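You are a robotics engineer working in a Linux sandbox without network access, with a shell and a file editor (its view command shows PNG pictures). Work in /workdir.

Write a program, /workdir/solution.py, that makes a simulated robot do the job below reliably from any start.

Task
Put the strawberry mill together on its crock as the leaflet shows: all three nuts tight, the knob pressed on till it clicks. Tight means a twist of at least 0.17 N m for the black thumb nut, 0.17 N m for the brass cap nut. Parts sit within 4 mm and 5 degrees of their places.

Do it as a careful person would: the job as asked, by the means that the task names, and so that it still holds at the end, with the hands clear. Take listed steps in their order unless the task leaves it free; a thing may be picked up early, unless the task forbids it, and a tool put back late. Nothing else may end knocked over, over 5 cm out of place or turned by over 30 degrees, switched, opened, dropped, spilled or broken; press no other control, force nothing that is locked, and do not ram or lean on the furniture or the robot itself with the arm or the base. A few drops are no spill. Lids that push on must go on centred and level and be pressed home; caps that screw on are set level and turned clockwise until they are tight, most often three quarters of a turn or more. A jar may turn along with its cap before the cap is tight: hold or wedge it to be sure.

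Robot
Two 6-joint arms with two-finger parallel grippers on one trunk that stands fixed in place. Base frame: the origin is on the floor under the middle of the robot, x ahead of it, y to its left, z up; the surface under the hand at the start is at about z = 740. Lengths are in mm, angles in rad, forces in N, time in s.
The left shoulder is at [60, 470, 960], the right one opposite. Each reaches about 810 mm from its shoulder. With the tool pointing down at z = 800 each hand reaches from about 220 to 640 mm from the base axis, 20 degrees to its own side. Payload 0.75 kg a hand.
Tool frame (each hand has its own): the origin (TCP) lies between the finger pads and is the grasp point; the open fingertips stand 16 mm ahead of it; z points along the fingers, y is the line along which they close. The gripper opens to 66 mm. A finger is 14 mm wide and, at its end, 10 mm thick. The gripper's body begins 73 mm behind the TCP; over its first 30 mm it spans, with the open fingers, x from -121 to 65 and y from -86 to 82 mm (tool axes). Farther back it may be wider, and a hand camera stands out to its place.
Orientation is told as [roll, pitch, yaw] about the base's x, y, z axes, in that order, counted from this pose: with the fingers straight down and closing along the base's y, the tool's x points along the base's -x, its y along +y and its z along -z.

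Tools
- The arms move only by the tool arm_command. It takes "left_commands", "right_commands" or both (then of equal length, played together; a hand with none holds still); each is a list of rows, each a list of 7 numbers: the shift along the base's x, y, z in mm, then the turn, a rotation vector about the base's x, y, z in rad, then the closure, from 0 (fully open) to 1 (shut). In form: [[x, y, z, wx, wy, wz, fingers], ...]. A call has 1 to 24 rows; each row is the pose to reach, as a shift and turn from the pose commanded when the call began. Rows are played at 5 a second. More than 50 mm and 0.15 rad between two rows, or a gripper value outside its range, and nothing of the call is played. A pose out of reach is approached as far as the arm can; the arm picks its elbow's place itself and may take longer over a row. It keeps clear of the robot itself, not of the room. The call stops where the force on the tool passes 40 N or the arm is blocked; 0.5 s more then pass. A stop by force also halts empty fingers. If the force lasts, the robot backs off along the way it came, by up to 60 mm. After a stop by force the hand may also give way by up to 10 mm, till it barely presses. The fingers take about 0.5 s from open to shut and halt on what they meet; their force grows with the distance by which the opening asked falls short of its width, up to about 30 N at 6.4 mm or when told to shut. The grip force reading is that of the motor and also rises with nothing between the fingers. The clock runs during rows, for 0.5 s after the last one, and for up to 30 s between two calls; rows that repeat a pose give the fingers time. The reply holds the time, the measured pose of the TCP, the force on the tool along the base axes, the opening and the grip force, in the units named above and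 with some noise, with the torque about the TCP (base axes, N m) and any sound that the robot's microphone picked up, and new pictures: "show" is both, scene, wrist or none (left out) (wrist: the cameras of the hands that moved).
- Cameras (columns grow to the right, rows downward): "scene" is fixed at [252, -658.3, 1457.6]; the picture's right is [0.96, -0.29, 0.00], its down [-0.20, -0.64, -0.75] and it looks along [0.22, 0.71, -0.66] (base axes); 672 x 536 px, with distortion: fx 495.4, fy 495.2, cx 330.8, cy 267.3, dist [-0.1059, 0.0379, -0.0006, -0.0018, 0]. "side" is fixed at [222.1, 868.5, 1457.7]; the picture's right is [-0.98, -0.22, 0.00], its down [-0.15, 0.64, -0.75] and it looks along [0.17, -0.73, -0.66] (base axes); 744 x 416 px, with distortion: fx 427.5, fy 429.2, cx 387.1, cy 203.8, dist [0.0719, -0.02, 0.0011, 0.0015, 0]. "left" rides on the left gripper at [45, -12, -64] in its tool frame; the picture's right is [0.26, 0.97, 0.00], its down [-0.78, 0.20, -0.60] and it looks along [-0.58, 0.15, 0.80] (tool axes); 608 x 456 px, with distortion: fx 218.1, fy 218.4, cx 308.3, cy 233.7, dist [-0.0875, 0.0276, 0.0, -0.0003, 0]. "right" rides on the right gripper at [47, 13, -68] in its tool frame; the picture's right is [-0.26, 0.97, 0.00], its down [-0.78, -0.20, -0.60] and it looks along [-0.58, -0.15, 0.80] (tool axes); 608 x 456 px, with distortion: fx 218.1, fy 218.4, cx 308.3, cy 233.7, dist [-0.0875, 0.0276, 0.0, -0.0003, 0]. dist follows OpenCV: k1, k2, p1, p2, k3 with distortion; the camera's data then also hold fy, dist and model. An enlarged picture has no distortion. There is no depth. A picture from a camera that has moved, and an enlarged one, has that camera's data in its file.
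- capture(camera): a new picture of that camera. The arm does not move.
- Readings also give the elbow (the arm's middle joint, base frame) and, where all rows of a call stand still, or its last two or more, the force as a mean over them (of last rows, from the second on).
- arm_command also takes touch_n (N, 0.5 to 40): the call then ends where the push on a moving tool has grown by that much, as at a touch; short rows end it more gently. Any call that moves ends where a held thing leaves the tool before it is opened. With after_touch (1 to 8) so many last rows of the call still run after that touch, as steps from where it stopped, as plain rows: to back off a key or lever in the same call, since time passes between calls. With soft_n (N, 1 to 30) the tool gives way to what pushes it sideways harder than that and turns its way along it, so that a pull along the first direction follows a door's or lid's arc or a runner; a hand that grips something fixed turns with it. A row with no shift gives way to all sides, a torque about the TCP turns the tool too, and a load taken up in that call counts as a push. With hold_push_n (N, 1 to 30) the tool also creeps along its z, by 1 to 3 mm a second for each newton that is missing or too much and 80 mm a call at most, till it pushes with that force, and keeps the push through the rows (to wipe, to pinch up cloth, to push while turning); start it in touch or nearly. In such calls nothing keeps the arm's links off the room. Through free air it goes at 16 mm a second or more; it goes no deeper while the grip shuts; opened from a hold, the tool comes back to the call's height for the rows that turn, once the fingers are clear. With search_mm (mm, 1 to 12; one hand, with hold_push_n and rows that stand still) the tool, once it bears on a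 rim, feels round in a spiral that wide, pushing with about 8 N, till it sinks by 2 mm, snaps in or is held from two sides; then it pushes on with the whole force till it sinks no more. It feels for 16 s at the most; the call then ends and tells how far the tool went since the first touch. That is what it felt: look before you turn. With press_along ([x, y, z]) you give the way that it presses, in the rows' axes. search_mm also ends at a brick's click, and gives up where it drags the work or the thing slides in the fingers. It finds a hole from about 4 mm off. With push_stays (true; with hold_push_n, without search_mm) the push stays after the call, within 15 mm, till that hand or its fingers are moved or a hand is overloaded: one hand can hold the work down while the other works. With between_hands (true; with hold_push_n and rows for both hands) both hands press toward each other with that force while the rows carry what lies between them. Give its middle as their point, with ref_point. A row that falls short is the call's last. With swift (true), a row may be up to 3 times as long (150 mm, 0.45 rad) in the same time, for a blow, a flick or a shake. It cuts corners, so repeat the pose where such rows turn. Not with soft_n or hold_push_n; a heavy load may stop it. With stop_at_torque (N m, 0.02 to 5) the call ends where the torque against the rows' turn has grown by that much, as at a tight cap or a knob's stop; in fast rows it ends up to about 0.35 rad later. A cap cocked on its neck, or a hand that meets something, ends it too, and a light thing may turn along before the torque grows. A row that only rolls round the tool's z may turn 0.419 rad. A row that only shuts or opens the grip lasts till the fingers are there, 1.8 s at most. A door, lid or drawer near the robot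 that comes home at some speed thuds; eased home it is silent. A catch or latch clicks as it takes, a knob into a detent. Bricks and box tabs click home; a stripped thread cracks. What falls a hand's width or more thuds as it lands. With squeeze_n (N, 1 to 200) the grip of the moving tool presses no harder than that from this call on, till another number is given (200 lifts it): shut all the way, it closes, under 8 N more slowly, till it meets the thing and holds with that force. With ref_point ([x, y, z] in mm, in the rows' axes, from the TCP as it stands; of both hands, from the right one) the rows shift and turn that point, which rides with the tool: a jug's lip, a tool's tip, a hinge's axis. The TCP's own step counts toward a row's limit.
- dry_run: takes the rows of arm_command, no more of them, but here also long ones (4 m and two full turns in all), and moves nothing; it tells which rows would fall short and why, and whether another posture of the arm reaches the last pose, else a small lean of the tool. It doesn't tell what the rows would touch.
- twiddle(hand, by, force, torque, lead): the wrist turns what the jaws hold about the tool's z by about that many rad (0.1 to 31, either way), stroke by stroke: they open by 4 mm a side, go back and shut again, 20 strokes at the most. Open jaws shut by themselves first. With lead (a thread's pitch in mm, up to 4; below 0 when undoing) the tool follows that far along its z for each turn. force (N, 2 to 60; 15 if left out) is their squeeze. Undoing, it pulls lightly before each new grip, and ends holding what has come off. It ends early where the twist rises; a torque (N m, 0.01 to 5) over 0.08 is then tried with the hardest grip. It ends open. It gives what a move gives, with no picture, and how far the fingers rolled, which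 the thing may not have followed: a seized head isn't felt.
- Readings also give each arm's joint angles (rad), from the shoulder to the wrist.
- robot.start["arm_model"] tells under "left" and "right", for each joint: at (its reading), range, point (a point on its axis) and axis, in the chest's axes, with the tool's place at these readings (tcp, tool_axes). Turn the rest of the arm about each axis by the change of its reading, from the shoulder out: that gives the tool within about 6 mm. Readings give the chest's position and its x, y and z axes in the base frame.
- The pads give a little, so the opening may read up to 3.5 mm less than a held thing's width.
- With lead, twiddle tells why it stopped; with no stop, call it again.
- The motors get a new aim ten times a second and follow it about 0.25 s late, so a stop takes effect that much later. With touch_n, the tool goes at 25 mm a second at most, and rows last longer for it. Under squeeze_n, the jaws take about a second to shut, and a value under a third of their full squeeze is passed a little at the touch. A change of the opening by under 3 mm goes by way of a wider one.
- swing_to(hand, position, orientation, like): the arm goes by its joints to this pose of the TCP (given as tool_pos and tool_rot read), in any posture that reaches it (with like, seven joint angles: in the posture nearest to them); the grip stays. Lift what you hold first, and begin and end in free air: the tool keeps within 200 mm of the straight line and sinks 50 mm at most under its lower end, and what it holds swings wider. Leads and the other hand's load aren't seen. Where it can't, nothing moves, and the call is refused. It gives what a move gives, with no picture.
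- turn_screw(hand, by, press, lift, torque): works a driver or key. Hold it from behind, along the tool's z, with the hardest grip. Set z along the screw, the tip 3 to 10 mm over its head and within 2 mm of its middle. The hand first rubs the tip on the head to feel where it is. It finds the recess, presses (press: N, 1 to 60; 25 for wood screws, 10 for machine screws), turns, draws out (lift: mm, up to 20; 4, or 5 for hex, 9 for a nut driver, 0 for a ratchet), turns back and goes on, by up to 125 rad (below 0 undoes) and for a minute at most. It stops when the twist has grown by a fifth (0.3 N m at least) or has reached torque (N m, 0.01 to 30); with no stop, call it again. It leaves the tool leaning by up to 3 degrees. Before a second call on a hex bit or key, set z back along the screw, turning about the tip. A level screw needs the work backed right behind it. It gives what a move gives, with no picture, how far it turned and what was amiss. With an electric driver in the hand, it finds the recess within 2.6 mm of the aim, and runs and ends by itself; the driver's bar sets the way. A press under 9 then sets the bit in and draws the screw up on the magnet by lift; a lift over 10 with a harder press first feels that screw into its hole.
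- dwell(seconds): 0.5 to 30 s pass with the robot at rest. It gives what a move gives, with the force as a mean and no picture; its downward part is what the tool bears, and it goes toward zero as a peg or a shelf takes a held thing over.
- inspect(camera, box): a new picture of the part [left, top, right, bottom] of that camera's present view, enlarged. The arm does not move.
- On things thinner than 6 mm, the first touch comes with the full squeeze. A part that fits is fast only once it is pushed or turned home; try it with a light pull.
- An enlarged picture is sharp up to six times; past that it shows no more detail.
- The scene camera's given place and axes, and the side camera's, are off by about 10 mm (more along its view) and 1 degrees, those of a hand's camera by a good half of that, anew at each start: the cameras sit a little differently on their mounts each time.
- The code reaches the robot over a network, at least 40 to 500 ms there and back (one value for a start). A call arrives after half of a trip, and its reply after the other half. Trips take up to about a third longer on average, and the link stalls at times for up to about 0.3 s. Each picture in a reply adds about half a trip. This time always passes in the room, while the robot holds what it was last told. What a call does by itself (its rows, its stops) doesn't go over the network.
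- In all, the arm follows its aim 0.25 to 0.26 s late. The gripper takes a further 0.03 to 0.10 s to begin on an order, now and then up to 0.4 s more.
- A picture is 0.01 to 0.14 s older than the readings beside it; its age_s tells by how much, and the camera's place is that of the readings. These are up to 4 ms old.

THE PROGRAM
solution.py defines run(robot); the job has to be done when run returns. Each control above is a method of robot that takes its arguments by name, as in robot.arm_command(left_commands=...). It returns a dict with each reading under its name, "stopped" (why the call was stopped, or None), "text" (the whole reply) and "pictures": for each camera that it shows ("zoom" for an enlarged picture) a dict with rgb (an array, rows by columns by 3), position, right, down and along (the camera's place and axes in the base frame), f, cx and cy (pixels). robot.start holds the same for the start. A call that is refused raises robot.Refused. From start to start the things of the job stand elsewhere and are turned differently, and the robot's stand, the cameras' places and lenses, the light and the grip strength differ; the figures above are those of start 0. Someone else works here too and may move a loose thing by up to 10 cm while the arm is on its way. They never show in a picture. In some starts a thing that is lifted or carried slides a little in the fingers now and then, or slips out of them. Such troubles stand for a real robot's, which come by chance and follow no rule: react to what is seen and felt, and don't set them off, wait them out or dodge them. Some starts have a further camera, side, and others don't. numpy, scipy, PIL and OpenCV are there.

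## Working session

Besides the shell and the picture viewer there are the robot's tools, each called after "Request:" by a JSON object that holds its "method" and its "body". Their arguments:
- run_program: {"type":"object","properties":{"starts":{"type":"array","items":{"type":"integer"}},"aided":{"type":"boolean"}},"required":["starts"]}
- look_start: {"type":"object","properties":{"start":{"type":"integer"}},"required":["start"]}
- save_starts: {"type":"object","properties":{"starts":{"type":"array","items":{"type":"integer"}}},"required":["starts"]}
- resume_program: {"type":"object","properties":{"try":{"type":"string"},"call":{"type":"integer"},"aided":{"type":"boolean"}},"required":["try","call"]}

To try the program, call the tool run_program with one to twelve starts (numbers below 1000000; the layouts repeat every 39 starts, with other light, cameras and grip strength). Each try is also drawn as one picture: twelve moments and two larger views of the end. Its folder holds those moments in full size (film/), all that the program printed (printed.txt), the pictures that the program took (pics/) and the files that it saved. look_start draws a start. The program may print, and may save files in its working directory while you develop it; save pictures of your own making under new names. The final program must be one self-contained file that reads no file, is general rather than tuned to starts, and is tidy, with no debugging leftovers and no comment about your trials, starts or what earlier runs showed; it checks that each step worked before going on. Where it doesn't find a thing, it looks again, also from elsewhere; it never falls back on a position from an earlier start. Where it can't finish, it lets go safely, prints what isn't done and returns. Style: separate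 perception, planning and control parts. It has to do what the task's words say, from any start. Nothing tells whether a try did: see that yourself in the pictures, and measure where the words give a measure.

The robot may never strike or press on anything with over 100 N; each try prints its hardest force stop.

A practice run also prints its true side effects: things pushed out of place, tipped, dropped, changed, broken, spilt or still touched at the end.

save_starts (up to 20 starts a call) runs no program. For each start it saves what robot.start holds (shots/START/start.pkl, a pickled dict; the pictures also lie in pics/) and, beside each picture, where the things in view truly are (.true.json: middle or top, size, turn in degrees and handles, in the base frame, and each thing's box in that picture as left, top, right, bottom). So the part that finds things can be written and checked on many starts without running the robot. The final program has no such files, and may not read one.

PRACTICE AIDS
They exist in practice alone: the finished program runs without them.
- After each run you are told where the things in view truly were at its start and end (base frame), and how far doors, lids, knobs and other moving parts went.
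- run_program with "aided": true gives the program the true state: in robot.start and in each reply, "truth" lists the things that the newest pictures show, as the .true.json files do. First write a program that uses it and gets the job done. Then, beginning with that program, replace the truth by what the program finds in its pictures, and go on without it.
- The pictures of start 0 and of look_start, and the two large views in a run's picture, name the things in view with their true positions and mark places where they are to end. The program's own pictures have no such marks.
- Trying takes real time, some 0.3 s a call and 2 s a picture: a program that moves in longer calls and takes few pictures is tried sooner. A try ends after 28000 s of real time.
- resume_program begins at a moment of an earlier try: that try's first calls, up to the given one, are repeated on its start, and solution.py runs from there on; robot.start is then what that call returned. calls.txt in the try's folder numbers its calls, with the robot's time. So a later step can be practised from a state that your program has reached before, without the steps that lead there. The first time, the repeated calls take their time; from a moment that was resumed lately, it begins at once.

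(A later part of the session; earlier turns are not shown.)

```bash
cd /workdir; cat src/30_kinematics.py src/32_calibrate.py src/40_plan.py
```

```text
WRIST_TO_TCP = 200.0
ARM_STRETCH = 596.0     # the most that is asked between shoulder and wrist


class Chain:
    """An arm's six joints, as the robot describes them."""

    def __init__(self, model, chest):
        self.used = [i for i, axis in enumerate(model['axis']) if norm(axis) > 0.5]
        self.axes = unit(np.array(model['axis'])[self.used]) @ chest[:3, :3].T
        self.points = carry(chest, np.array(model['point'])[self.used])
        self.rest = np.array(model['at'])[self.used]
        self.limits = np.array(model['range'])[self.used]
        self.tool = chest @ pose(model['tcp'], Rotation.from_matrix(np.transpose(model['tool_axes'])).as_matrix())
        self.shoulder = self.points[1]

    def forward(self, joints):
        """The tool's pose, and each joint's axis and a point on it."""
        rotation, shift, axes, points = np.eye(3), np.zeros(3), [], []
        for axis, point, angle in zip(self.axes, self.points, joints - self.rest):
            axes.append(rotation @ axis)
            points.append(rotation @ point + shift)
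            rotation = rotation @ turn(axis * angle)
            shift = points[-1] - rotation @ point
        return pose(shift, rotation) @ self.tool, np.array(axes), np.array(points)

    def jacobian(self, joints, centre):
        _, axes, points = self.forward(joints)
        return np.c_[np.cross(axes, centre - points), axes].T

    def solve(self, goal, joints):
        """The joint angles near the given ones that put the tool at goal, or None."""
        for _ in range(30):
            tool, axes, points = self.forward(joints)
            error = difference(tool, goal, tool[:3, 3])
            if norm(error * (1, 1, 1, 200, 200, 200)) < 0.01:
                return joints
            step = np.linalg.lstsq(np.c_[np.cross(axes, tool[:3, 3] - points), axes].T, error, rcond=1e-7)[0]
            joints = joints + step * min(1.0, 0.4 / np.abs(step).max())
        return None

    def posture(self, goal):
        """Joint angles for a tool pose with the elbow up, or None.

        The wrist is bent down, or up where the tool is nearly level.
        """
        wrist = goal[:3, 3] - WRIST_TO_TCP * goal[:3, 2] - self.shoulder
        if norm(wrist) > ARM_STRETCH or norm(wrist[:2]) < 120:
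            return None
        way = 1 if goal[2, 2] < -0.35 else -1
        bend = 2 * np.arccos(norm(wrist) / 606)
        rise = np.arcsin(wrist[2] / norm(wrist))
        joints = np.array([bearing(wrist) * self.axes[0, 2], 1.375 - rise - bend / 2, 0.196 + bend, 0, way, 0])
        tool, axes, _ = self.forward(joints)
        forearm = axes[3] * np.sign(axes[3] @ wrist)
        joints[4] = way * np.arccos(np.clip(forearm @ goal[:3, 2], -1, 1))
        joints[3] = turn_of(turn_between(axes[4], way * np.cross(forearm, goal[:3, 2]))) @ axes[3]
        tool, axes, _ = self.forward(joints)
        joints[5] = turn_of(goal @ inverse(tool)) @ axes[5]
        joints = self.solve(goal, joints)
        if joints is None or way * joints[4] < 0.3 or abs(joints[3]) > 2.0:
            return None
        return joints if np.all((joints > self.limits[:, 0] + 0.1) & (joints < self.limits[:, 1] - 0.1)) else None


class Calibration:
    """Where an arm's tool and camera truly are when its motors report a pose.

    The errors are: offset and sag of each joint, the camera's place on its
    mount (shift and turn, in the tool's axes) and the shift of the arm's foot.
    """
    OFFSET, SAG, MOUNT, FOOT = slice(0, 6), slice(6, 12), slice(12, 18), slice(18, 21)
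    SPREAD = np.r_[np.array([1, 1, 1, 3, 3, 3, 0.01, 0.5, 0.5, 2, 2, 0.01]) * DEG,
                   12, 12, 12, [0.5 * DEG] * 3, 4, 4, 4]

    def __init__(self, chain):
        self.chain = chain
        self.errors = np.zeros(len(self.SPREAD))
        self.expected, self.firmness = self.errors.copy(), np.diag(self.SPREAD ** -2)
        self.told_mounts = []

    def note_mount(self, read_tool, told_camera):
        self.told_mounts.append(inverse(read_tool) @ told_camera)
        mounts = np.array(self.told_mounts)
        self.told_mount = pose(mounts[:, :3, 3].mean(0), Rotation.from_matrix(mounts[:, :3, :3]).mean().as_matrix())

    @property
    def mount(self):
        """The camera's pose in the tool's frame."""
        return move_about(self.told_mount[:3, 3], self.errors[self.MOUNT]) @ self.told_mount

    def loads(self, joints):
        """How hard the hand's weight bears on each joint, about 1 at the most."""
        tool, axes, points = self.chain.forward(joints)
        return np.sum(np.cross(tool[:3, 3] - 120 * tool[:3, 2] - points, -UP) * axes, 1) / (500, 500, 300, 200, 200, 200)

    def bend(self, joints):
        return self.errors[self.OFFSET] + self.errors[self.SAG] * self.loads(joints)

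    def tool(self, joints):
        return shifted(self.chain.forward(joints + self.bend(joints))[0], self.errors[self.FOOT])

    def joints_for(self, tool, near=None):
        """The joint readings at which the tool truly has this pose, or None."""
        goal = shifted(tool, -self.errors[self.FOOT])
        joints = self.chain.posture(goal) if near is None else self.chain.solve(goal, near)
        return None if joints is None else joints - self.bend(joints)

    def sensitivity(self, joints, centre):
        """How a thing seen at centre seems to move with each of the errors."""
        tool = self.tool(joints)
        axes, eye = tool[:3, :3], carry(tool, self.mount[:3, 3])
        jacobian = self.chain.jacobian(joints + self.bend(joints), centre - self.errors[self.FOOT])
        return np.hstack([jacobian, jacobian * self.loads(joints), np.vstack([axes, 0 * axes]),
                          np.vstack([-skew(centre - eye) @ axes, axes]), np.eye(6, 3)])


def find_mount(calibration, pictures, gap):
    """Tell from the open fingers, dark in every picture, where the camera sits on the hand."""
    picture = copy.copy(pictures[0])
    dark = finger_mask(pictures)
    distance = np.minimum(cv2.distanceTransform(dark, cv2.DIST_L2, 3) + cv2.distanceTransform(1 - dark, cv2.DIST_L2, 3), 12)
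    fingers = fingers_at(np.eye(4), gap)
    outline = np.vstack([carry(f.frame, f.shape.edges[::3, :3]) for f in fingers])
    picture.frame = calibration.told_mount
    best = np.zeros(3)
    for limit, step in ((27, 3), (3, 1)):
        shifts = best + np.array(list(itertools.product(spaced(limit, step), repeat=3)))
        best = shifts[np.argmin(picture.sample(distance, picture.project(outline - shifts[:, None])).mean(1))]
    views = []
    for picture in map(copy.copy, pictures):
        picture.frame = shifted(calibration.told_mount, best)
        views.append((picture, ()))
    fit = refine(views, fingers, views[0][0].eye, loosely(5, 0.5 * DEG), 1.5, 0.12)
    if fit.score < 0.25:
        return False
    mount = inverse(fit.move) @ views[0][0].frame
    part = calibration.MOUNT
    firmness = blurred(fit.information, 0.25, 0.1 * DEG)
    measured = difference(calibration.told_mount, mount, calibration.told_mount[:3, 3])
    calibration.firmness[part, part] = np.diag(calibration.SPREAD[part] ** -2) + firmness
    calibration.expected[part] = np.linalg.solve(calibration.firmness[part, part], firmness @ measured)
    calibration.errors = calibration.expected.copy()
    return True


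def blurred(information, shift, angle):
    """Information after some further noise is added."""
    noise = np.diag([shift ** 2] * 3 + [angle ** 2] * 3)
    return np.linalg.solve(np.eye(6) + information @ noise, information)


class Sighting:
    """A level thing at rest, as one picture from a hand's camera showed it."""

    def __init__(self, calibration, picture, name, frame, fit):
        self.calibration, self.joints, self.name = calibration, picture.joints, name
        self.seen = inverse(picture.frame) @ frame
        self.centre = carry(inverse(frame), fit.centre)
        self.information = blurred(fit.information / 3, 0.25, 0.1 * DEG)
        self.misfit = 0.0

    @property
    def frame(self):
        return self.calibration.tool(self.joints) @ self.calibration.mount @ self.seen


def adjust(sightings, heights):
    """Fit the arms' errors so that all sightings of a thing agree; give the things' poses."""
    calibrations = list({id(s.calibration): s.calibration for s in sightings}.values())
    things = {s.name: standing(*s.frame[:2, 3], heights[s.name], yaw_of(s.frame)) for s in sightings}
    width = len(Calibration.SPREAD)
    columns = {key: slice(width * k, width * (k + 1)) for k, key in enumerate(calibrations)}
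    first = width * len(calibrations)
    columns.update({name: slice(first + 4 * k, first + 4 * k + 4) for k, name in enumerate(things)})
    count = first + 4 * len(things)
    for tolerance in (1e4, 1e3, 100, 30, 20, 20, 20):
        information, push = np.eye(count) * 1e-9, np.zeros(count)
        for c in calibrations:
            information[columns[c], columns[c]] += c.firmness
            push[columns[c]] += c.firmness @ (c.expected - c.errors)
        for name, frame in things.items():
            height = columns[name].start + 2
            information[height, height] += 1.0
            push[height] += heights[name] - frame[2, 3]
        for s in sightings:
            frame, thing = s.frame, things[s.name]
            if frame[:3, 0] @ thing[:3, 0] < 0:
                thing = thing @ standing(0, 0, 0, np.pi)
            centre = carry(frame, s.centre)
            miss = difference(frame, thing, centre)
            jacobian = np.zeros((6, count))
            jacobian[:, columns[s.calibration]] = s.calibration.sensitivity(s.joints, centre)
            jacobian[:, columns[s.name]] = -np.c_[np.eye(6, 3), np.r_[np.cross(UP, centre - thing[:3, 3]), UP]]
            s.misfit = float(miss @ s.information @ miss)
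            weighted = jacobian.T @ s.information / (1 + s.misfit / tolerance)
            information += weighted @ jacobian
            push += weighted @ miss
        step = np.linalg.solve(information, push)
        for c in calibrations:
            c.errors = c.errors + step[columns[c]]
        for name, frame in things.items():
            x, y, z, yaw = step[columns[name]]
            things[name] = pose(frame[:3, 3] + (x, y, z), about_z(yaw) @ frame[:3, :3])
    return things


# =============================================================================
# Planning
# =============================================================================

TRAY_FLOOR = 4.0
TIP = 16.0              # how far the fingertips stand ahead of the TCP
FULL_GAP = 66.0
SET_DOWN_RISE = 25.0
HOVER = 45.0            # how far from a grasp the hand stops to look


class World:
    """Where everything stands."""

    def __init__(self):
        self.things = {}    # name -> Body; a held part is not among them
        self.table = None   # the edges of the known table top, as line equations

    def put(self, name, frame):
        self.things[name] = Body(SHAPES[name], frame)

    def frame(self, name):
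        return self.things[name].frame

    def others(self, *names):
        return [body for name, body in self.things.items() if name not in names]

    def support(self, point):
        """The height of the table or the tray under a point."""
        trays = [body for name, body in self.things.items() if 'tray' in name]
        return TABLE + TRAY_FLOOR * any(np.all(np.abs(carry(inverse(t.frame), point)[:2]) < (160, 120)) for t in trays)

    def floor_plan(self, *without):
        """What stands up from the table or a tray, seen from above, as a search tree."""
        points = np.vstack([carry(b.frame, b.shape.cloud(5.0)) for b in self.others(*without)])
        return cKDTree(points[points[:, 2] > TABLE + TRAY_FLOOR + 4, :2])

    def inside_table(self, points):
        """How far some points lie within the stretch of table that the things on it have shown."""
        return np.min(-points[..., :2] @ self.table[:, :2].T - self.table[:, 2], axis=-1)

    def note_table(self):
        points = np.vstack([carry(b.frame, b.shape.cloud(5.0)) for b in self.things.values()])
        self.table = ConvexHull(points[points[:, 2] < TABLE + 6, :2]).equations

    def clearance(self, cloud, without=(), most=20.0):
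        """The least room left around some points, each with a radius."""
        points, radii = cloud[:, :3], cloud[:, 3]
        low, high, least = points.min(0), points.max(0), min(most, np.min(points[:, 2] - radii) - TABLE)
        for body in self.others(*without):
            tree = body.shape.surface()
            centre = carry(body.frame, (tree.mins + tree.maxes) / 2)
            if norm(centre - np.clip(centre, low, high)) < norm(tree.maxes - tree.mins) / 2 + most:
                least = min(least, np.min(body.distances(points, most + 8) - radii))
        return least


def box_cloud(low, high, spacing):
    axes = [np.linspace(a, b, int((b - a) / spacing) + 2) for a, b in zip(low, high)]
    points = np.stack(np.meshgrid(*axes), -1).reshape(-1, 3)
    return points[np.any((points == low) | (points == high), axis=1)]


def with_radius(points, radius):
    return np.c_[points, np.broadcast_to(radius, len(points))]


def finger_cloud(shape):
    fine, coarse = shape.cloud(2.5), shape.cloud(6.0)
    return np.vstack([with_radius(fine[fine[:, 2] > -8], 0.4), with_radius(coarse[coarse[:, 2] <= -8], 2.0)])


FINGER_CLOUDS = {side: finger_cloud(shape) for side, shape in FINGERS.items()}
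PALM_CLOUD = with_radius(np.vstack([box_cloud((-26, -86, -105), (26, 86, -73), 10),
                                    box_cloud((-121, -25, -115), (-26, 25, -73), 10),
                                    box_cloud((26, -32, -105), (65, 32, -66), 10),
                                    box_cloud((-32, -32, -230), (32, 32, -105), 16)]), 5.0)


def placed(frame, cloud):
    return np.c_[carry(frame, cloud[:, :3]), cloud[:, 3]]


def hand_cloud(gap):
    return np.vstack([PALM_CLOUD] + [cloud + (0, side * gap / 2, 0, 0) for side, cloud in FINGER_CLOUDS.items()])


def part_cloud(name):
    shape = SHAPES[name]
    return with_radius(shape.cloud(max(3.0, 5 * shape.spacing)), 0.0)


def pointing(yaw, lean, sway=0.0):
    """The tool's axes when it leans out along a compass direction, its camera on the inner side."""
    return about_z(yaw) @ turn([sway, -lean, 0]) @ FINGERS_DOWN


class Grasp:
    """A way to hold a part: the tool's pose in the part's frame, and the part's width there."""

    def __init__(self, centre, yaw, lean, width, bite, cost=0.0, pad=2.5):
        axes = pointing(yaw, lean)
        lift = bite * (np.cos(lean) - 1) + 5 * abs(np.sin(lean))
        self.tool = pose(np.array(centre) + max(lift, 0) * UP - axes @ (pad, 0, TIP - bite), axes)
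        self.width, self.lean, self.cost = width, lean, cost + 2.0 * lean ** 2


def grasps_of(name, upright=False):
    """The ways to hold a part that stands as it does in the mill."""
    around, both = np.arange(24) * 15 * DEG, (0, np.pi)
    leans = [0.0] if upright else np.array([0, 12, 24, 35, 45]) * DEG
    either = np.array([0, 12, 24, 35, 45, -12, -24]) * DEG
    if name == 'crock':
        return [Grasp((k * 91, 0, 102), yaw, lean, 43.8, 9) for k in (1, -1) for yaw in both for lean in either]
    if name == 'hopper':
        return [Grasp((k * STUD_X, 0, 54.4), yaw + np.pi / 2, lean, 5.8, 5)
                for k in (1, -1) for yaw in both for lean in either]
    if name == 'bar':
        return [Grasp((0, 0, 3), yaw, lean, 26, bite, 0.1 / bite) for yaw in both for lean in either for bite in (6, 2)]
    if name == 'crank':
        return [Grasp((24, 0, 4.5), yaw, lean, 19.8, 3) for yaw in both for lean in either]
    height, width, bite = dict(sieve=(12, 11, 7), paddle=(42, 12, 10), nut=(9.5, 25, 4), cap=(11, 23, 5),
                               knob=(22, 22, 10))[name.split()[-1]]
    return [Grasp((0, 0, height), yaw, lean, width, bite, pad=2.5 * np.sin(lean)) for yaw in around for lean in leans]


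def strain(arm, joints):
    """How awkward a posture is."""
    wrist = carry(arm.chain.forward(joints)[0], (0, 0, -WRIST_TO_TCP))
    return (max(0.0, norm(wrist - arm.shoulder) - 540) ** 2 / 4000 + 0.5 * joints[3] ** 2
            + 0.05 * joints[5] ** 2 + 3 * max(0.0, 0.7 - joints[4]) ** 2)


class Station:
    """A pose at which an arm can open or shut its fingers on a part."""

    def __init__(self, arm, tool, above, opening, cost):
        self.arm, self.tool, self.above, self.opening, self.cost = arm, tool, above, opening, cost


class Transfer:
    """A part's way in one hand from where it is to a goal."""

    def __init__(self, name, grasp, pick, place, goal):
        self.name, self.grasp, self.pick, self.place, self.goal = name, grasp, pick, place, goal
        self.arm, self.cost = pick.arm, grasp.cost + pick.cost + place.cost


def within_reach(arm, tool):
    return norm(tool[:3, 3] - WRIST_TO_TCP * tool[:3, 2] - arm.shoulder) < ARM_STRETCH + 10


class Planner:
    """Chooses grasps, places and ways through the room."""

    def __init__(self, world, arms):
        self.world, self.arms = world, arms

    def station(self, arm, name, frame, grasp, rise=None):
        """Check a grasp on a part at frame.  The hand comes along its fingers, or straight down from rise."""
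        tool = frame @ grasp.tool
        above = tool @ pose((0, 0, -HOVER)) if rise is None else shifted(tool, rise * UP)
        postures = []
        for stop in (tool, above, shifted(tool, 25 * UP)):
            postures.append(arm.calibration.joints_for(stop))
            if postures[-1] is None:
                return None
        best, part = None, Body(SHAPES[name], frame)
        for extra in (22, 14, 8, 5):
            opening = min(grasp.width + extra, FULL_GAP)
            cloud = placed(tool, hand_cloud(opening))
            room = np.min(part.distances(cloud[:, :3], 12) - cloud[:, 3])
            around = self.world.clearance(cloud, [name])
            if min(room, around) < 0.3:
                continue
            beside = self.world.clearance(cloud + (0, 0, 4, 0), [name])
            cost = 0.3 * max(0.0, 4.5 - beside) ** 2 + (4 / extra) ** 2
            if best is None or cost < best.cost:
                best = Station(arm, tool, above, opening, cost)
            if beside > 4.5:
                break
        if best is not None:
            best.cost += max(strain(arm, joints) for joints in postures)
        return best

    def transfer(self, name, start, goals, rise, upright=False, limit=np.inf):
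        """The best way to bring a part from start to one of the goals in one go, or None."""
        best = None
        for arm in self.arms:
            places = {}
            for grasp in sorted(grasps_of(name, upright), key=lambda g: g.cost):
                if grasp.cost > limit:
                    break
                if not any(within_reach(arm, goal @ grasp.tool) for goal in goals):
                    continue
                pick = self.station(arm, name, start, grasp)
                for goal in goals if pick and grasp.cost + pick.cost < limit else ():
                    key = np.round(goal @ grasp.tool + 1e-4, 2).tobytes()
                    if key not in places:
                        places[key] = self.station(arm, name, goal, grasp, rise)
                    if places[key] and grasp.cost + pick.cost + places[key].cost < limit:
                        best = Transfer(name, grasp, pick, places[key], goal)
                        limit = best.cost - 0.02
        return best

    def spots(self, name, near):
        """Free places for a part, those with the least of near(point) first."""
        plan, footprint = self.world.floor_plan(name), part_cloud(name)[::7, :3]
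        mill = self.world.frame('crock')[:2, 3]
        grid = [np.array([x, y, TABLE]) for x in range(200, 700, 15) for y in range(-600, 600, 15)]
        grid = [p for p in grid if self.world.inside_table(p) > 10 and plan.query(p[:2])[0] > 35]
        found = []
        for point in sorted(grid, key=lambda p: near(p) + max(0.0, 190 - norm(p[:2] - mill))):
            frames = [standing(*point[:2], self.world.support(point), yaw) for yaw in np.arange(12) * 30 * DEG]
            frames = [f for f in frames if plan.query(carry(f, footprint)[:, :2])[0].min() > 18
                      and self.world.inside_table(carry(f, footprint)).min() > -15]
            if frames and all(norm(point - other) > 40 for other in found):
                found.append(point)
                yield frames

    def relay(self, name, goals, rise, upright, limit=np.inf):
        """The first leg of the best way to bring a part to a goal by way of a free spot, or None."""
        start, best = self.world.frame(name), None
        giver, taker = (min(self.arms, key=lambda arm: norm(frame[:3, 3] - arm.shoulder)) for frame in (start, goals[0]))

        def awkward(point):
            return max(0.0, norm((point - taker.shoulder)[:2]) - 530) * (3 if upright else 1) + max(
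                0.0, norm((point - giver.shoulder)[:2]) - 530) + 0.1 * norm(point - start[:3, 3])

        for count, frames in enumerate(itertools.islice(self.spots(name, awkward), 12)):
            for choice in [[frame] for frame in frames] if name in ('bar', 'crank') else [frames]:
                second = self.transfer(name, choice[0], goals, rise, upright, limit)
                first = second and self.transfer(name, start, choice, SET_DOWN_RISE, limit=limit - second.cost)
                if first:
                    best, limit = first, first.cost + second.cost - 0.1
            if best and (count > 2 or limit < 1):
                break
        return best

    def route(self, arm, goal):
        """Joint waypoints to a tool pose: up, across and down, no higher than need be.  None if there are none."""
        cloud = hand_cloud(arm.gap)
        if arm.held:
            cloud = np.vstack([cloud, placed(arm.grip, part_cloud(arm.held))])

        def room(joints):
            return self.world.clearance(placed(arm.calibration.tool(joints), cloud), most=16)

        def raised(tool, height):
            for inward in (0, 20, 40, 70) if height > 40 else (0,):
                pull = inward * unit((arm.shoulder - tool[:3, 3]) * (1, 1, 0))
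                joints = arm.calibration.joints_for(shifted(tool, height * UP + pull))
                if joints is not None:
                    return joints
            return None

        def passable(a, b, ends):
            span = difference(arm.calibration.tool(a), arm.calibration.tool(b), arm.calibration.tool(a)[:3, 3])
            length = norm(span[:3]) + 150 * np.abs(a - b).max()
            shares = np.linspace(0, 1, int(length / 18) + 2)
            for share in shares[np.argsort(np.abs(shares - 0.5))]:
                allowed = min(14, ends[0] + 0.2 * share * length, ends[1] + 0.2 * (1 - share) * length)
                if room(a + share * (b - a)) < allowed - 1:
                    return False
            return True

        end = arm.calibration.joints_for(goal)
        if end is None:
            return None
        rooms = room(arm.joints), room(end)
        for up, down in sorted(itertools.product((0, 25, 60, 100, 150, 200), repeat=2), key=sum):
            first, last = raised(arm.tool, up) if up else arm.joints, raised(goal, down) if down else end
            if (first is not None and last is not None
                    and passable(first, last, (14 if up else rooms[0], 14 if down else rooms[1]))
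                    and (not up or passable(arm.joints, first, (rooms[0], min(14, rooms[0]))))
                    and (not down or passable(last, end, (min(14, rooms[1]), rooms[1])))):
                return [first] * bool(up) + [last] * bool(down) + [end]
        return None

    def viewpoint(self, arm, point, distance=170.0, lean=10 * DEG, sway=0.0, roll=0.0):
        """A free tool pose from which the camera sees a point beyond the fingertips, or None."""
        for back, extra in itertools.product((0, 40, 80), np.arange(0, 60, 5) * DEG):
            axes = pointing(bearing(point - arm.shoulder), lean + extra, sway) @ about_z(-roll)
            tool = pose(point - axes @ (-10, arm.calibration.mount[1, 3], distance + back), axes)
            if arm.calibration.joints_for(tool) is not None and self.world.clearance(placed(tool, hand_cloud(FULL_GAP))) > 15:
                return tool
        return None
```

```bash
cd /workdir; cat src/50_arm.py src/60_job.py
```

```text
# =============================================================================
# Control
# =============================================================================

STIFFNESS = np.array([43, 265, 227, 10.4, 37, 10.4])        # of the joints, N m per rad
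DROOP = np.array([0, 22, 11, 0, 0, 0]) * 1e-3               # how far each joint hangs below its aim
LEAST_STEP = np.array([0.3, 1.5, 1.5, 0.6, 0.3, 0.8]) * 1e-3


class Friction:
    """How far each joint's aim must lead for it to move, learnt by a Kalman filter as the arm moves."""
    USUAL = np.array([4.5, 13, 5, 2.5, 1.5, 4.5]) * 1e-3
    SCATTER = np.array([0.8, 3, 4, 1, 4, 1]) * 1e-3

    def __init__(self):
        self.band = self.USUAL.copy()
        self.lead = np.zeros(6)
        self.doubt = np.array([np.diag([0.01, band / 3]) ** 2 for band in self.band])

    def forget(self):
        self.lead = np.zeros(6)
        self.doubt[:, 0, 0] += 0.02 ** 2

    def learn(self, last_leg, travel):
        """Take in a move through free air."""
        self.doubt[:, 0, 0] += (0.1 * self.SCATTER + 8 * travel * self.SCATTER) ** 2
        self.doubt[:, 1, 1] += (0.02 * self.band) ** 2
        for k in range(6):
            slid = abs(last_leg[k]) > 1.5 * self.SCATTER[k]
            if slid or abs(self.lead[k]) > self.band[k]:
                way = np.array([1, np.sign(last_leg[k] if slid else self.lead[k])])
                gain = self.doubt[k] @ way / (way @ self.doubt[k] @ way + self.SCATTER[k] ** 2)
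                offset, wider = gain * (self.lead[k] - way[1] * self.band[k])
                self.lead[k] -= offset
                self.band[k] = np.clip(self.band[k] + wider, 0.4 * self.USUAL[k], 2.2 * self.USUAL[k])
                self.doubt[k] -= np.outer(gain, way @ self.doubt[k])


class Link:
    """The robot, and its latest readings."""

    def __init__(self, robot):
        self.robot = robot
        self.readings = dict(robot.start)

    def call(self, control, **arguments):
        reply = getattr(self.robot, control)(**arguments)
        self.readings.update(reply)
        return reply


class Arm:
    """One arm, moved joint by joint so that friction and softness are allowed for."""

    def __init__(self, link, side):
        self.link, self.side = link, side
        start = link.robot.start
        chest = pose(start['chest position'], Rotation.from_matrix(np.transpose(start['chest axes'])).as_matrix())
        self.chain = Chain(start['arm_model'][side], chest)
        self.calibration = Calibration(self.chain)
        self.lens = Picture(start['pictures'][side])
        self.calibration.note_mount(self.read_tool, self.lens.told)
        self.shoulder = self.chain.shoulder
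        self.friction = Friction()
        self.closure = 0.0
        self.held, self.grip = None, None   # the part in the fingers, and its pose in the tool's frame
        self.joints = self.reading('joint angles')[self.chain.used]
        self.take_readings()

    def reading(self, name):
        return np.array(self.link.readings[f'{self.side}_{name}'])

    @property
    def read_tool(self):
        return pose(self.reading('tool_pos'), Rotation.from_euler('xyz', self.reading('tool_rot')).as_matrix() @ FINGERS_DOWN)

    @property
    def tool(self):
        return self.calibration.tool(self.joints)

    @property
    def gap(self):
        return float(self.reading('finger_gap'))

    def take_readings(self, read_tool=None):
        coarse = self.reading('joint angles')[self.chain.used]
        exact = self.chain.solve(self.read_tool if read_tool is None else read_tool, coarse)
        joints = coarse if exact is None else exact
        self.friction.lead = self.friction.lead + self.joints - joints
        self.joints = joints

    def photograph(self, points=None):
        """A picture from the hand's camera, enlarged to some points if they are given."""
        if points is None:
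            picture = Picture(self.link.call('capture', camera=self.side)['pictures'][self.side])
        else:
            self.lens.frame = self.tool @ self.calibration.mount
            size = np.array([self.lens.width, self.lens.height])
            pixels = np.clip(self.lens.project(points), 0, size)
            half = np.maximum(np.ptp(pixels, axis=0) / 2 + 6, size / 12)
            middle = np.clip((pixels.min(0) + pixels.max(0)) / 2, size / 12, size - size / 12)
            box = [int(v) for v in np.r_[np.maximum(middle - half, 0), np.minimum(middle + half, size)]]
            picture = Picture(self.link.call('inspect', camera=self.side, box=box)['pictures']['zoom'])
        self.calibration.note_mount(self.read_tool, picture.told)
        self.take_readings(picture.told @ inverse(self.calibration.told_mount))
        picture.joints, picture.frame = self.joints, self.tool @ self.calibration.mount
        return picture

    def send(self, changes, free=True, step=40.0, **options):
        """Change the joints' aims by each of the given amounts in turn; True unless the robot stopped.

        A row moves the tool by step mm at the most, and the motion starts and ends gently.
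        """
        start, before = self.joints - DROOP + self.friction.lead, self.joints
        corners = start + np.vstack([np.zeros(6), changes])
        path = np.vstack([corners[:1]] + [np.linspace(a, b, int(np.abs(a - b).max() / 0.05) + 2)[1:]
                                          for a, b in zip(corners, corners[1:])])
        frames = [self.chain.forward(joints)[0] for joints in path]
        legs = [difference(a, b, a[:3, 3]) for a, b in zip(frames, frames[1:])]
        covered = np.cumsum([0] + [max(norm(d[:3]), norm(d[3:]) * min(step / 0.135, 300), 1e-6) for d in legs])
        marks = [0.0]
        while marks[-1] < covered[-1]:
            marks.append(marks[-1] + min(step, 10 + 0.8 * marks[-1], 1.5 + 0.55 * (covered[-1] - marks[-1])))
        aims = [self.chain.forward(np.array([np.interp(mark, covered, column) for column in path.T]))[0] for mark in marks]
        for first in range(0, len(aims) - 1, 24):
            base = aims[first]
            rows = [[*map(float, difference(base, aim, base[:3, 3])), self.closure] for aim in aims[first + 1:first + 25]]
            reply = self.link.call('arm_command', **{f'{self.side}_commands': rows}, **options)
            if reply['stopped']:
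                break
        self.take_readings()
        moved = self.joints - before
        self.friction.lead = self.friction.lead + changes[-1]
        if reply['stopped']:
            self.friction.forget()
        elif free:
            self.friction.learn(moved if len(changes) == 1 else moved - changes[-2] + np.sign(moved) * self.friction.band,
                                np.abs(moved[:5]).max())
        return not reply['stopped']

    def follow(self, waypoints, force=None, **options):
        """Go through some joint readings, with the aims leading by the friction's band and by a force at the end."""
        changes, last = [], self.joints
        for joints in waypoints:
            effort = np.zeros(6) if force is None or joints is not waypoints[-1] else self.lead_for(force)
            way = joints - last + effort
            lead = np.sign(way) * self.friction.band * (np.abs(way) > LEAST_STEP)
            changes.append(joints - self.joints + effort + lead - self.friction.lead)
            last = joints
        return self.send(changes, **options)

    def line(self, goal):
        """Joint readings along the straight way to a tool pose, or None."""
        tool, joints, waypoints = self.tool, self.joints, []
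        way = difference(tool, goal, tool[:3, 3])
        count = int(max(norm(way[:3]) / 30, norm(way[3:]) / 0.12)) + 1
        for k in range(count):
            joints = self.calibration.joints_for(move_about(tool[:3, 3], way * (k + 1) / count) @ tool, joints)
            if joints is None:
                return None
            waypoints.append(joints)
        return waypoints

    def glide(self, goal, **options):
        waypoints = self.line(goal)
        return waypoints is not None and self.follow(waypoints, **options)

    def settle(self, goal, point=(0, 0, 12.0), within=0.4, height=1.5, tries=8):
        """Bring the tool to a pose, and a point that rides with it very near its place.

        The big joints stick, so the wrist alone makes up the last millimetres.
        """
        wrist = (0, 0, -WRIST_TO_TCP)
        for _ in range(tries):
            tool = self.tool
            centre = carry(tool, point)
            error = difference(tool, goal, centre)
            if norm(carry(goal, wrist)[:2] - carry(tool, wrist)[:2]) > 2.5 + within or abs(error[2]) > height:
                self.glide(goal, step=15)
            elif norm(error[:2]) > within or abs(error[5]) > 0.2 * DEG + within / 100:
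                weights = np.array([1, 1, 0.2, 10, 10, 100])
                jacobian = self.chain.jacobian(self.joints, centre)[:, 3:] * weights[:, None]
                self.follow([self.joints + np.r_[0, 0, 0, np.linalg.lstsq(jacobian, error * weights, rcond=None)[0]]])
            else:
                return True
        return False

    def lead_for(self, force):
        """How far the aims must run ahead of the joints for the tool to push with a force."""
        return self.chain.jacobian(self.joints, self.tool[:3, 3])[:3].T @ force / 1000 / STIFFNESS

    def ease(self):
        """Stop pushing on whatever the tool touches."""
        return self.follow([self.joints], free=False, step=10)

    def roll_to(self, angle, **options):
        """Turn the last joint alone; whatever push the other joints give stays."""
        return self.send([np.eye(6)[5] * (angle - self.joints[5] - self.friction.lead[5])], free=False, **options)

    def swing(self, joints):
        """Let the robot take the arm to some joint readings, even through the straight wrist."""
        tool, like = self.chain.forward(joints)[0], self.reading('joint angles')
        like[self.chain.used] = joints
        angles = Rotation.from_matrix(tool[:3, :3] @ FINGERS_DOWN).as_euler('xyz')
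        reply = self.link.call('swing_to', hand=self.side, position=tool[:3, 3].tolist(), orientation=angles.tolist(),
                               like=like.tolist())
        self.take_readings()
        self.friction.forget()
        return not reply['stopped']

    def set_gap(self, gap, **options):
        self.closure = float(np.clip(1 - gap / FULL_GAP, 0, 1))
        self.send([np.zeros(6)], free=False, **options)


# =============================================================================
# Skills
# =============================================================================

class Setback(Exception):
    """A step did not go as planned."""


def levelled(name, frame):
    """The pose of a part that is known to stand upright, about the same middle."""
    return turned_about(frame, carry(frame, SHAPES[name].middle), turn_between(frame[:3, 2], UP))


class Workshop:
    """The two arms in their world, and the skills that all steps share."""

    def __init__(self, robot):
        self.link = Link(robot)
        self.left, self.right = self.arms = [Arm(self.link, side) for side in ('left', 'right')]
        self.world = World()
        self.planner = Planner(self.world, self.arms)

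    def other(self, arm):
        return self.right if arm is self.left else self.left

    def travel(self, arm, goal):
        waypoints = self.planner.route(arm, goal)
        if waypoints is None:
            raise Setback('there is no free way for the hand')
        for joints in waypoints:
            if not arm.follow([joints]):
                raise Setback('the hand met something on its way')

    def park(self, arm):
        outward = 0.1 * np.sign(arm.shoulder[1])
        rest = pose(arm.shoulder + 260 * heading(outward) + 50 * UP, pointing(outward, 0.1))
        if norm(arm.tool[:3, 3] - rest[:3, 3]) > 40:
            self.travel(arm, rest)

    def sight(self, arm, bodies, doubt, blockers=(), picture=None):
        """Take a close picture of some bodies and find them in it."""
        if picture is None:
            points = np.vstack([carry(b.frame, b.shape.edges[::5, :3]) for b in bodies])
            picture = arm.photograph(np.vstack([points + way for way in np.vstack([np.eye(3), -np.eye(3)]) * doubt.shift]))
        fit = locate(picture, bodies, fingers_at(arm.tool, arm.gap) + list(blockers), doubt)
        fit.picture = picture
        return fit

    def pick(self, name, grasp, station):
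        arm = station.arm
        self.park(self.other(arm))
        arm.set_gap(station.opening)
        self.travel(arm, station.above)
        frame = self.world.frame(name)
        for doubt, back in ((Doubt(12, 6, 2 * DEG, 5 * DEG), 14), (Doubt(4, 3, 1 * DEG, 2 * DEG), 0)):
            fit = self.sight(arm, [Body(SHAPES[name], frame)], doubt)
            if fit.score < 0.3:
                raise Setback(f'the {name} is not where it was')
            frame = levelled(name, fit.move @ frame)
            goal = frame @ grasp.tool @ pose((0, 0, -back))
            arm.settle(goal, within=1.5 if back else 0.8, height=3 if back else 1.0)
            log('at', back, (difference(arm.tool, goal, goal[:3, 3]) * SIX).round(1))  #dev
        before = arm.tool
        arm.set_gap(0)
        log('shut', arm.gap, grasp.width, (difference(before, arm.tool, goal[:3, 3]) * SIX).round(1))  #dev
        if not -4.5 < arm.gap - grasp.width < 2.5:
            raise Setback(f'the fingers missed the {name}')
        arm.held, arm.grip = name, inverse(arm.tool) @ frame
        del self.world.things[name]
        arm.glide(shifted(arm.tool, 25 * UP), step=15)
        self.check_grip(arm, Doubt(4, 3, 5 * DEG, 5 * DEG))

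    def check_grip(self, arm, doubt):
        tool = arm.tool
        fit = self.sight(arm, [Body(SHAPES[arm.held], tool @ arm.grip)], doubt)
        if fit.score < 0.4:
            fit = self.sight(arm, [Body(SHAPES[arm.held], tool @ arm.grip)], Doubt(15, 10, 20 * DEG, 8 * DEG), picture=fit.picture)
        if fit.score < 0.3:
            raise Setback(f'the {arm.held} is not in the fingers')
        arm.grip = inverse(arm.tool) @ fit.move @ tool @ arm.grip
        log('grip', arm.gap, arm.grip[:3, 3], turn_of(arm.grip[:3, :3] @ FINGERS_DOWN) / DEG)  #dev

    def height(self, arm, seat):
        """How far the held part is above its seat."""
        return float((inverse(seat) @ arm.tool @ arm.grip)[2, 3])

    def lower(self, arm, seat, force=3.0, step=5.0):
        """Lower the held part towards its seat till it rests on something."""
        pressing = False
        while True:
            before = self.height(arm, seat)
            goal = seat @ pose((0, 0, before - (1.5 if pressing else step))) @ inverse(arm.grip)
            arm.glide(goal, step=8, free=False, force=-force * UP if pressing else None)
            height = self.height(arm, seat)
            log('down', pressing, err(arm, seat), arm.reading('contact_force'))  #dev
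            if (pressing and before - height < 0.7) or height < -8:
                return height
            pressing = before - height < step / 2

    def set_down(self, transfer):
        arm = transfer.arm
        self.travel(arm, shifted(transfer.goal, SET_DOWN_RISE * UP) @ inverse(arm.grip))
        self.check_grip(arm, Doubt(4, 3, 5 * DEG, 5 * DEG))
        arm.glide(shifted(transfer.goal, 5 * UP) @ inverse(arm.grip), step=12)
        self.lower(arm, transfer.goal, 1.5)
        self.release(arm, transfer.place.opening)

    def release(self, arm, opening):
        name, frame = arm.held, arm.tool @ arm.grip
        arm.ease()
        arm.set_gap(opening)
        arm.held = None
        self.world.put(name, frame)
        arm.glide(shifted(arm.tool, 12 * UP) @ pose((0, 0, -20)), step=15)

    def fix_on(self, arm, peg, rolls):
        """The pose of an upright peg, from pictures taken with the hand rolled to each of the given angles."""
        point, seen = peg.middle, 0
        information, push = np.diag(np.array([8, 8, 1.5]) ** -2.0), np.zeros(3)
        for roll in rolls:
            arm.roll_to(roll)
            fit = self.sight(arm, [peg], Doubt(5, 1), [Body(SHAPES[arm.held], arm.tool @ arm.grip)])
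            if fit.score > 0.35:
                found = carry(fit.move, point)
                ray = unit(found - fit.picture.eye)
                across = (np.eye(3) - np.outer(ray, ray)) / 0.25 ** 2
                information, push, seen = information + across, push + across @ (found - point), seen + 1
        if not seen:
            raise Setback(f'the place for the {arm.held} is not to be seen')
        return shifted(peg.frame, np.linalg.solve(information, push))
```

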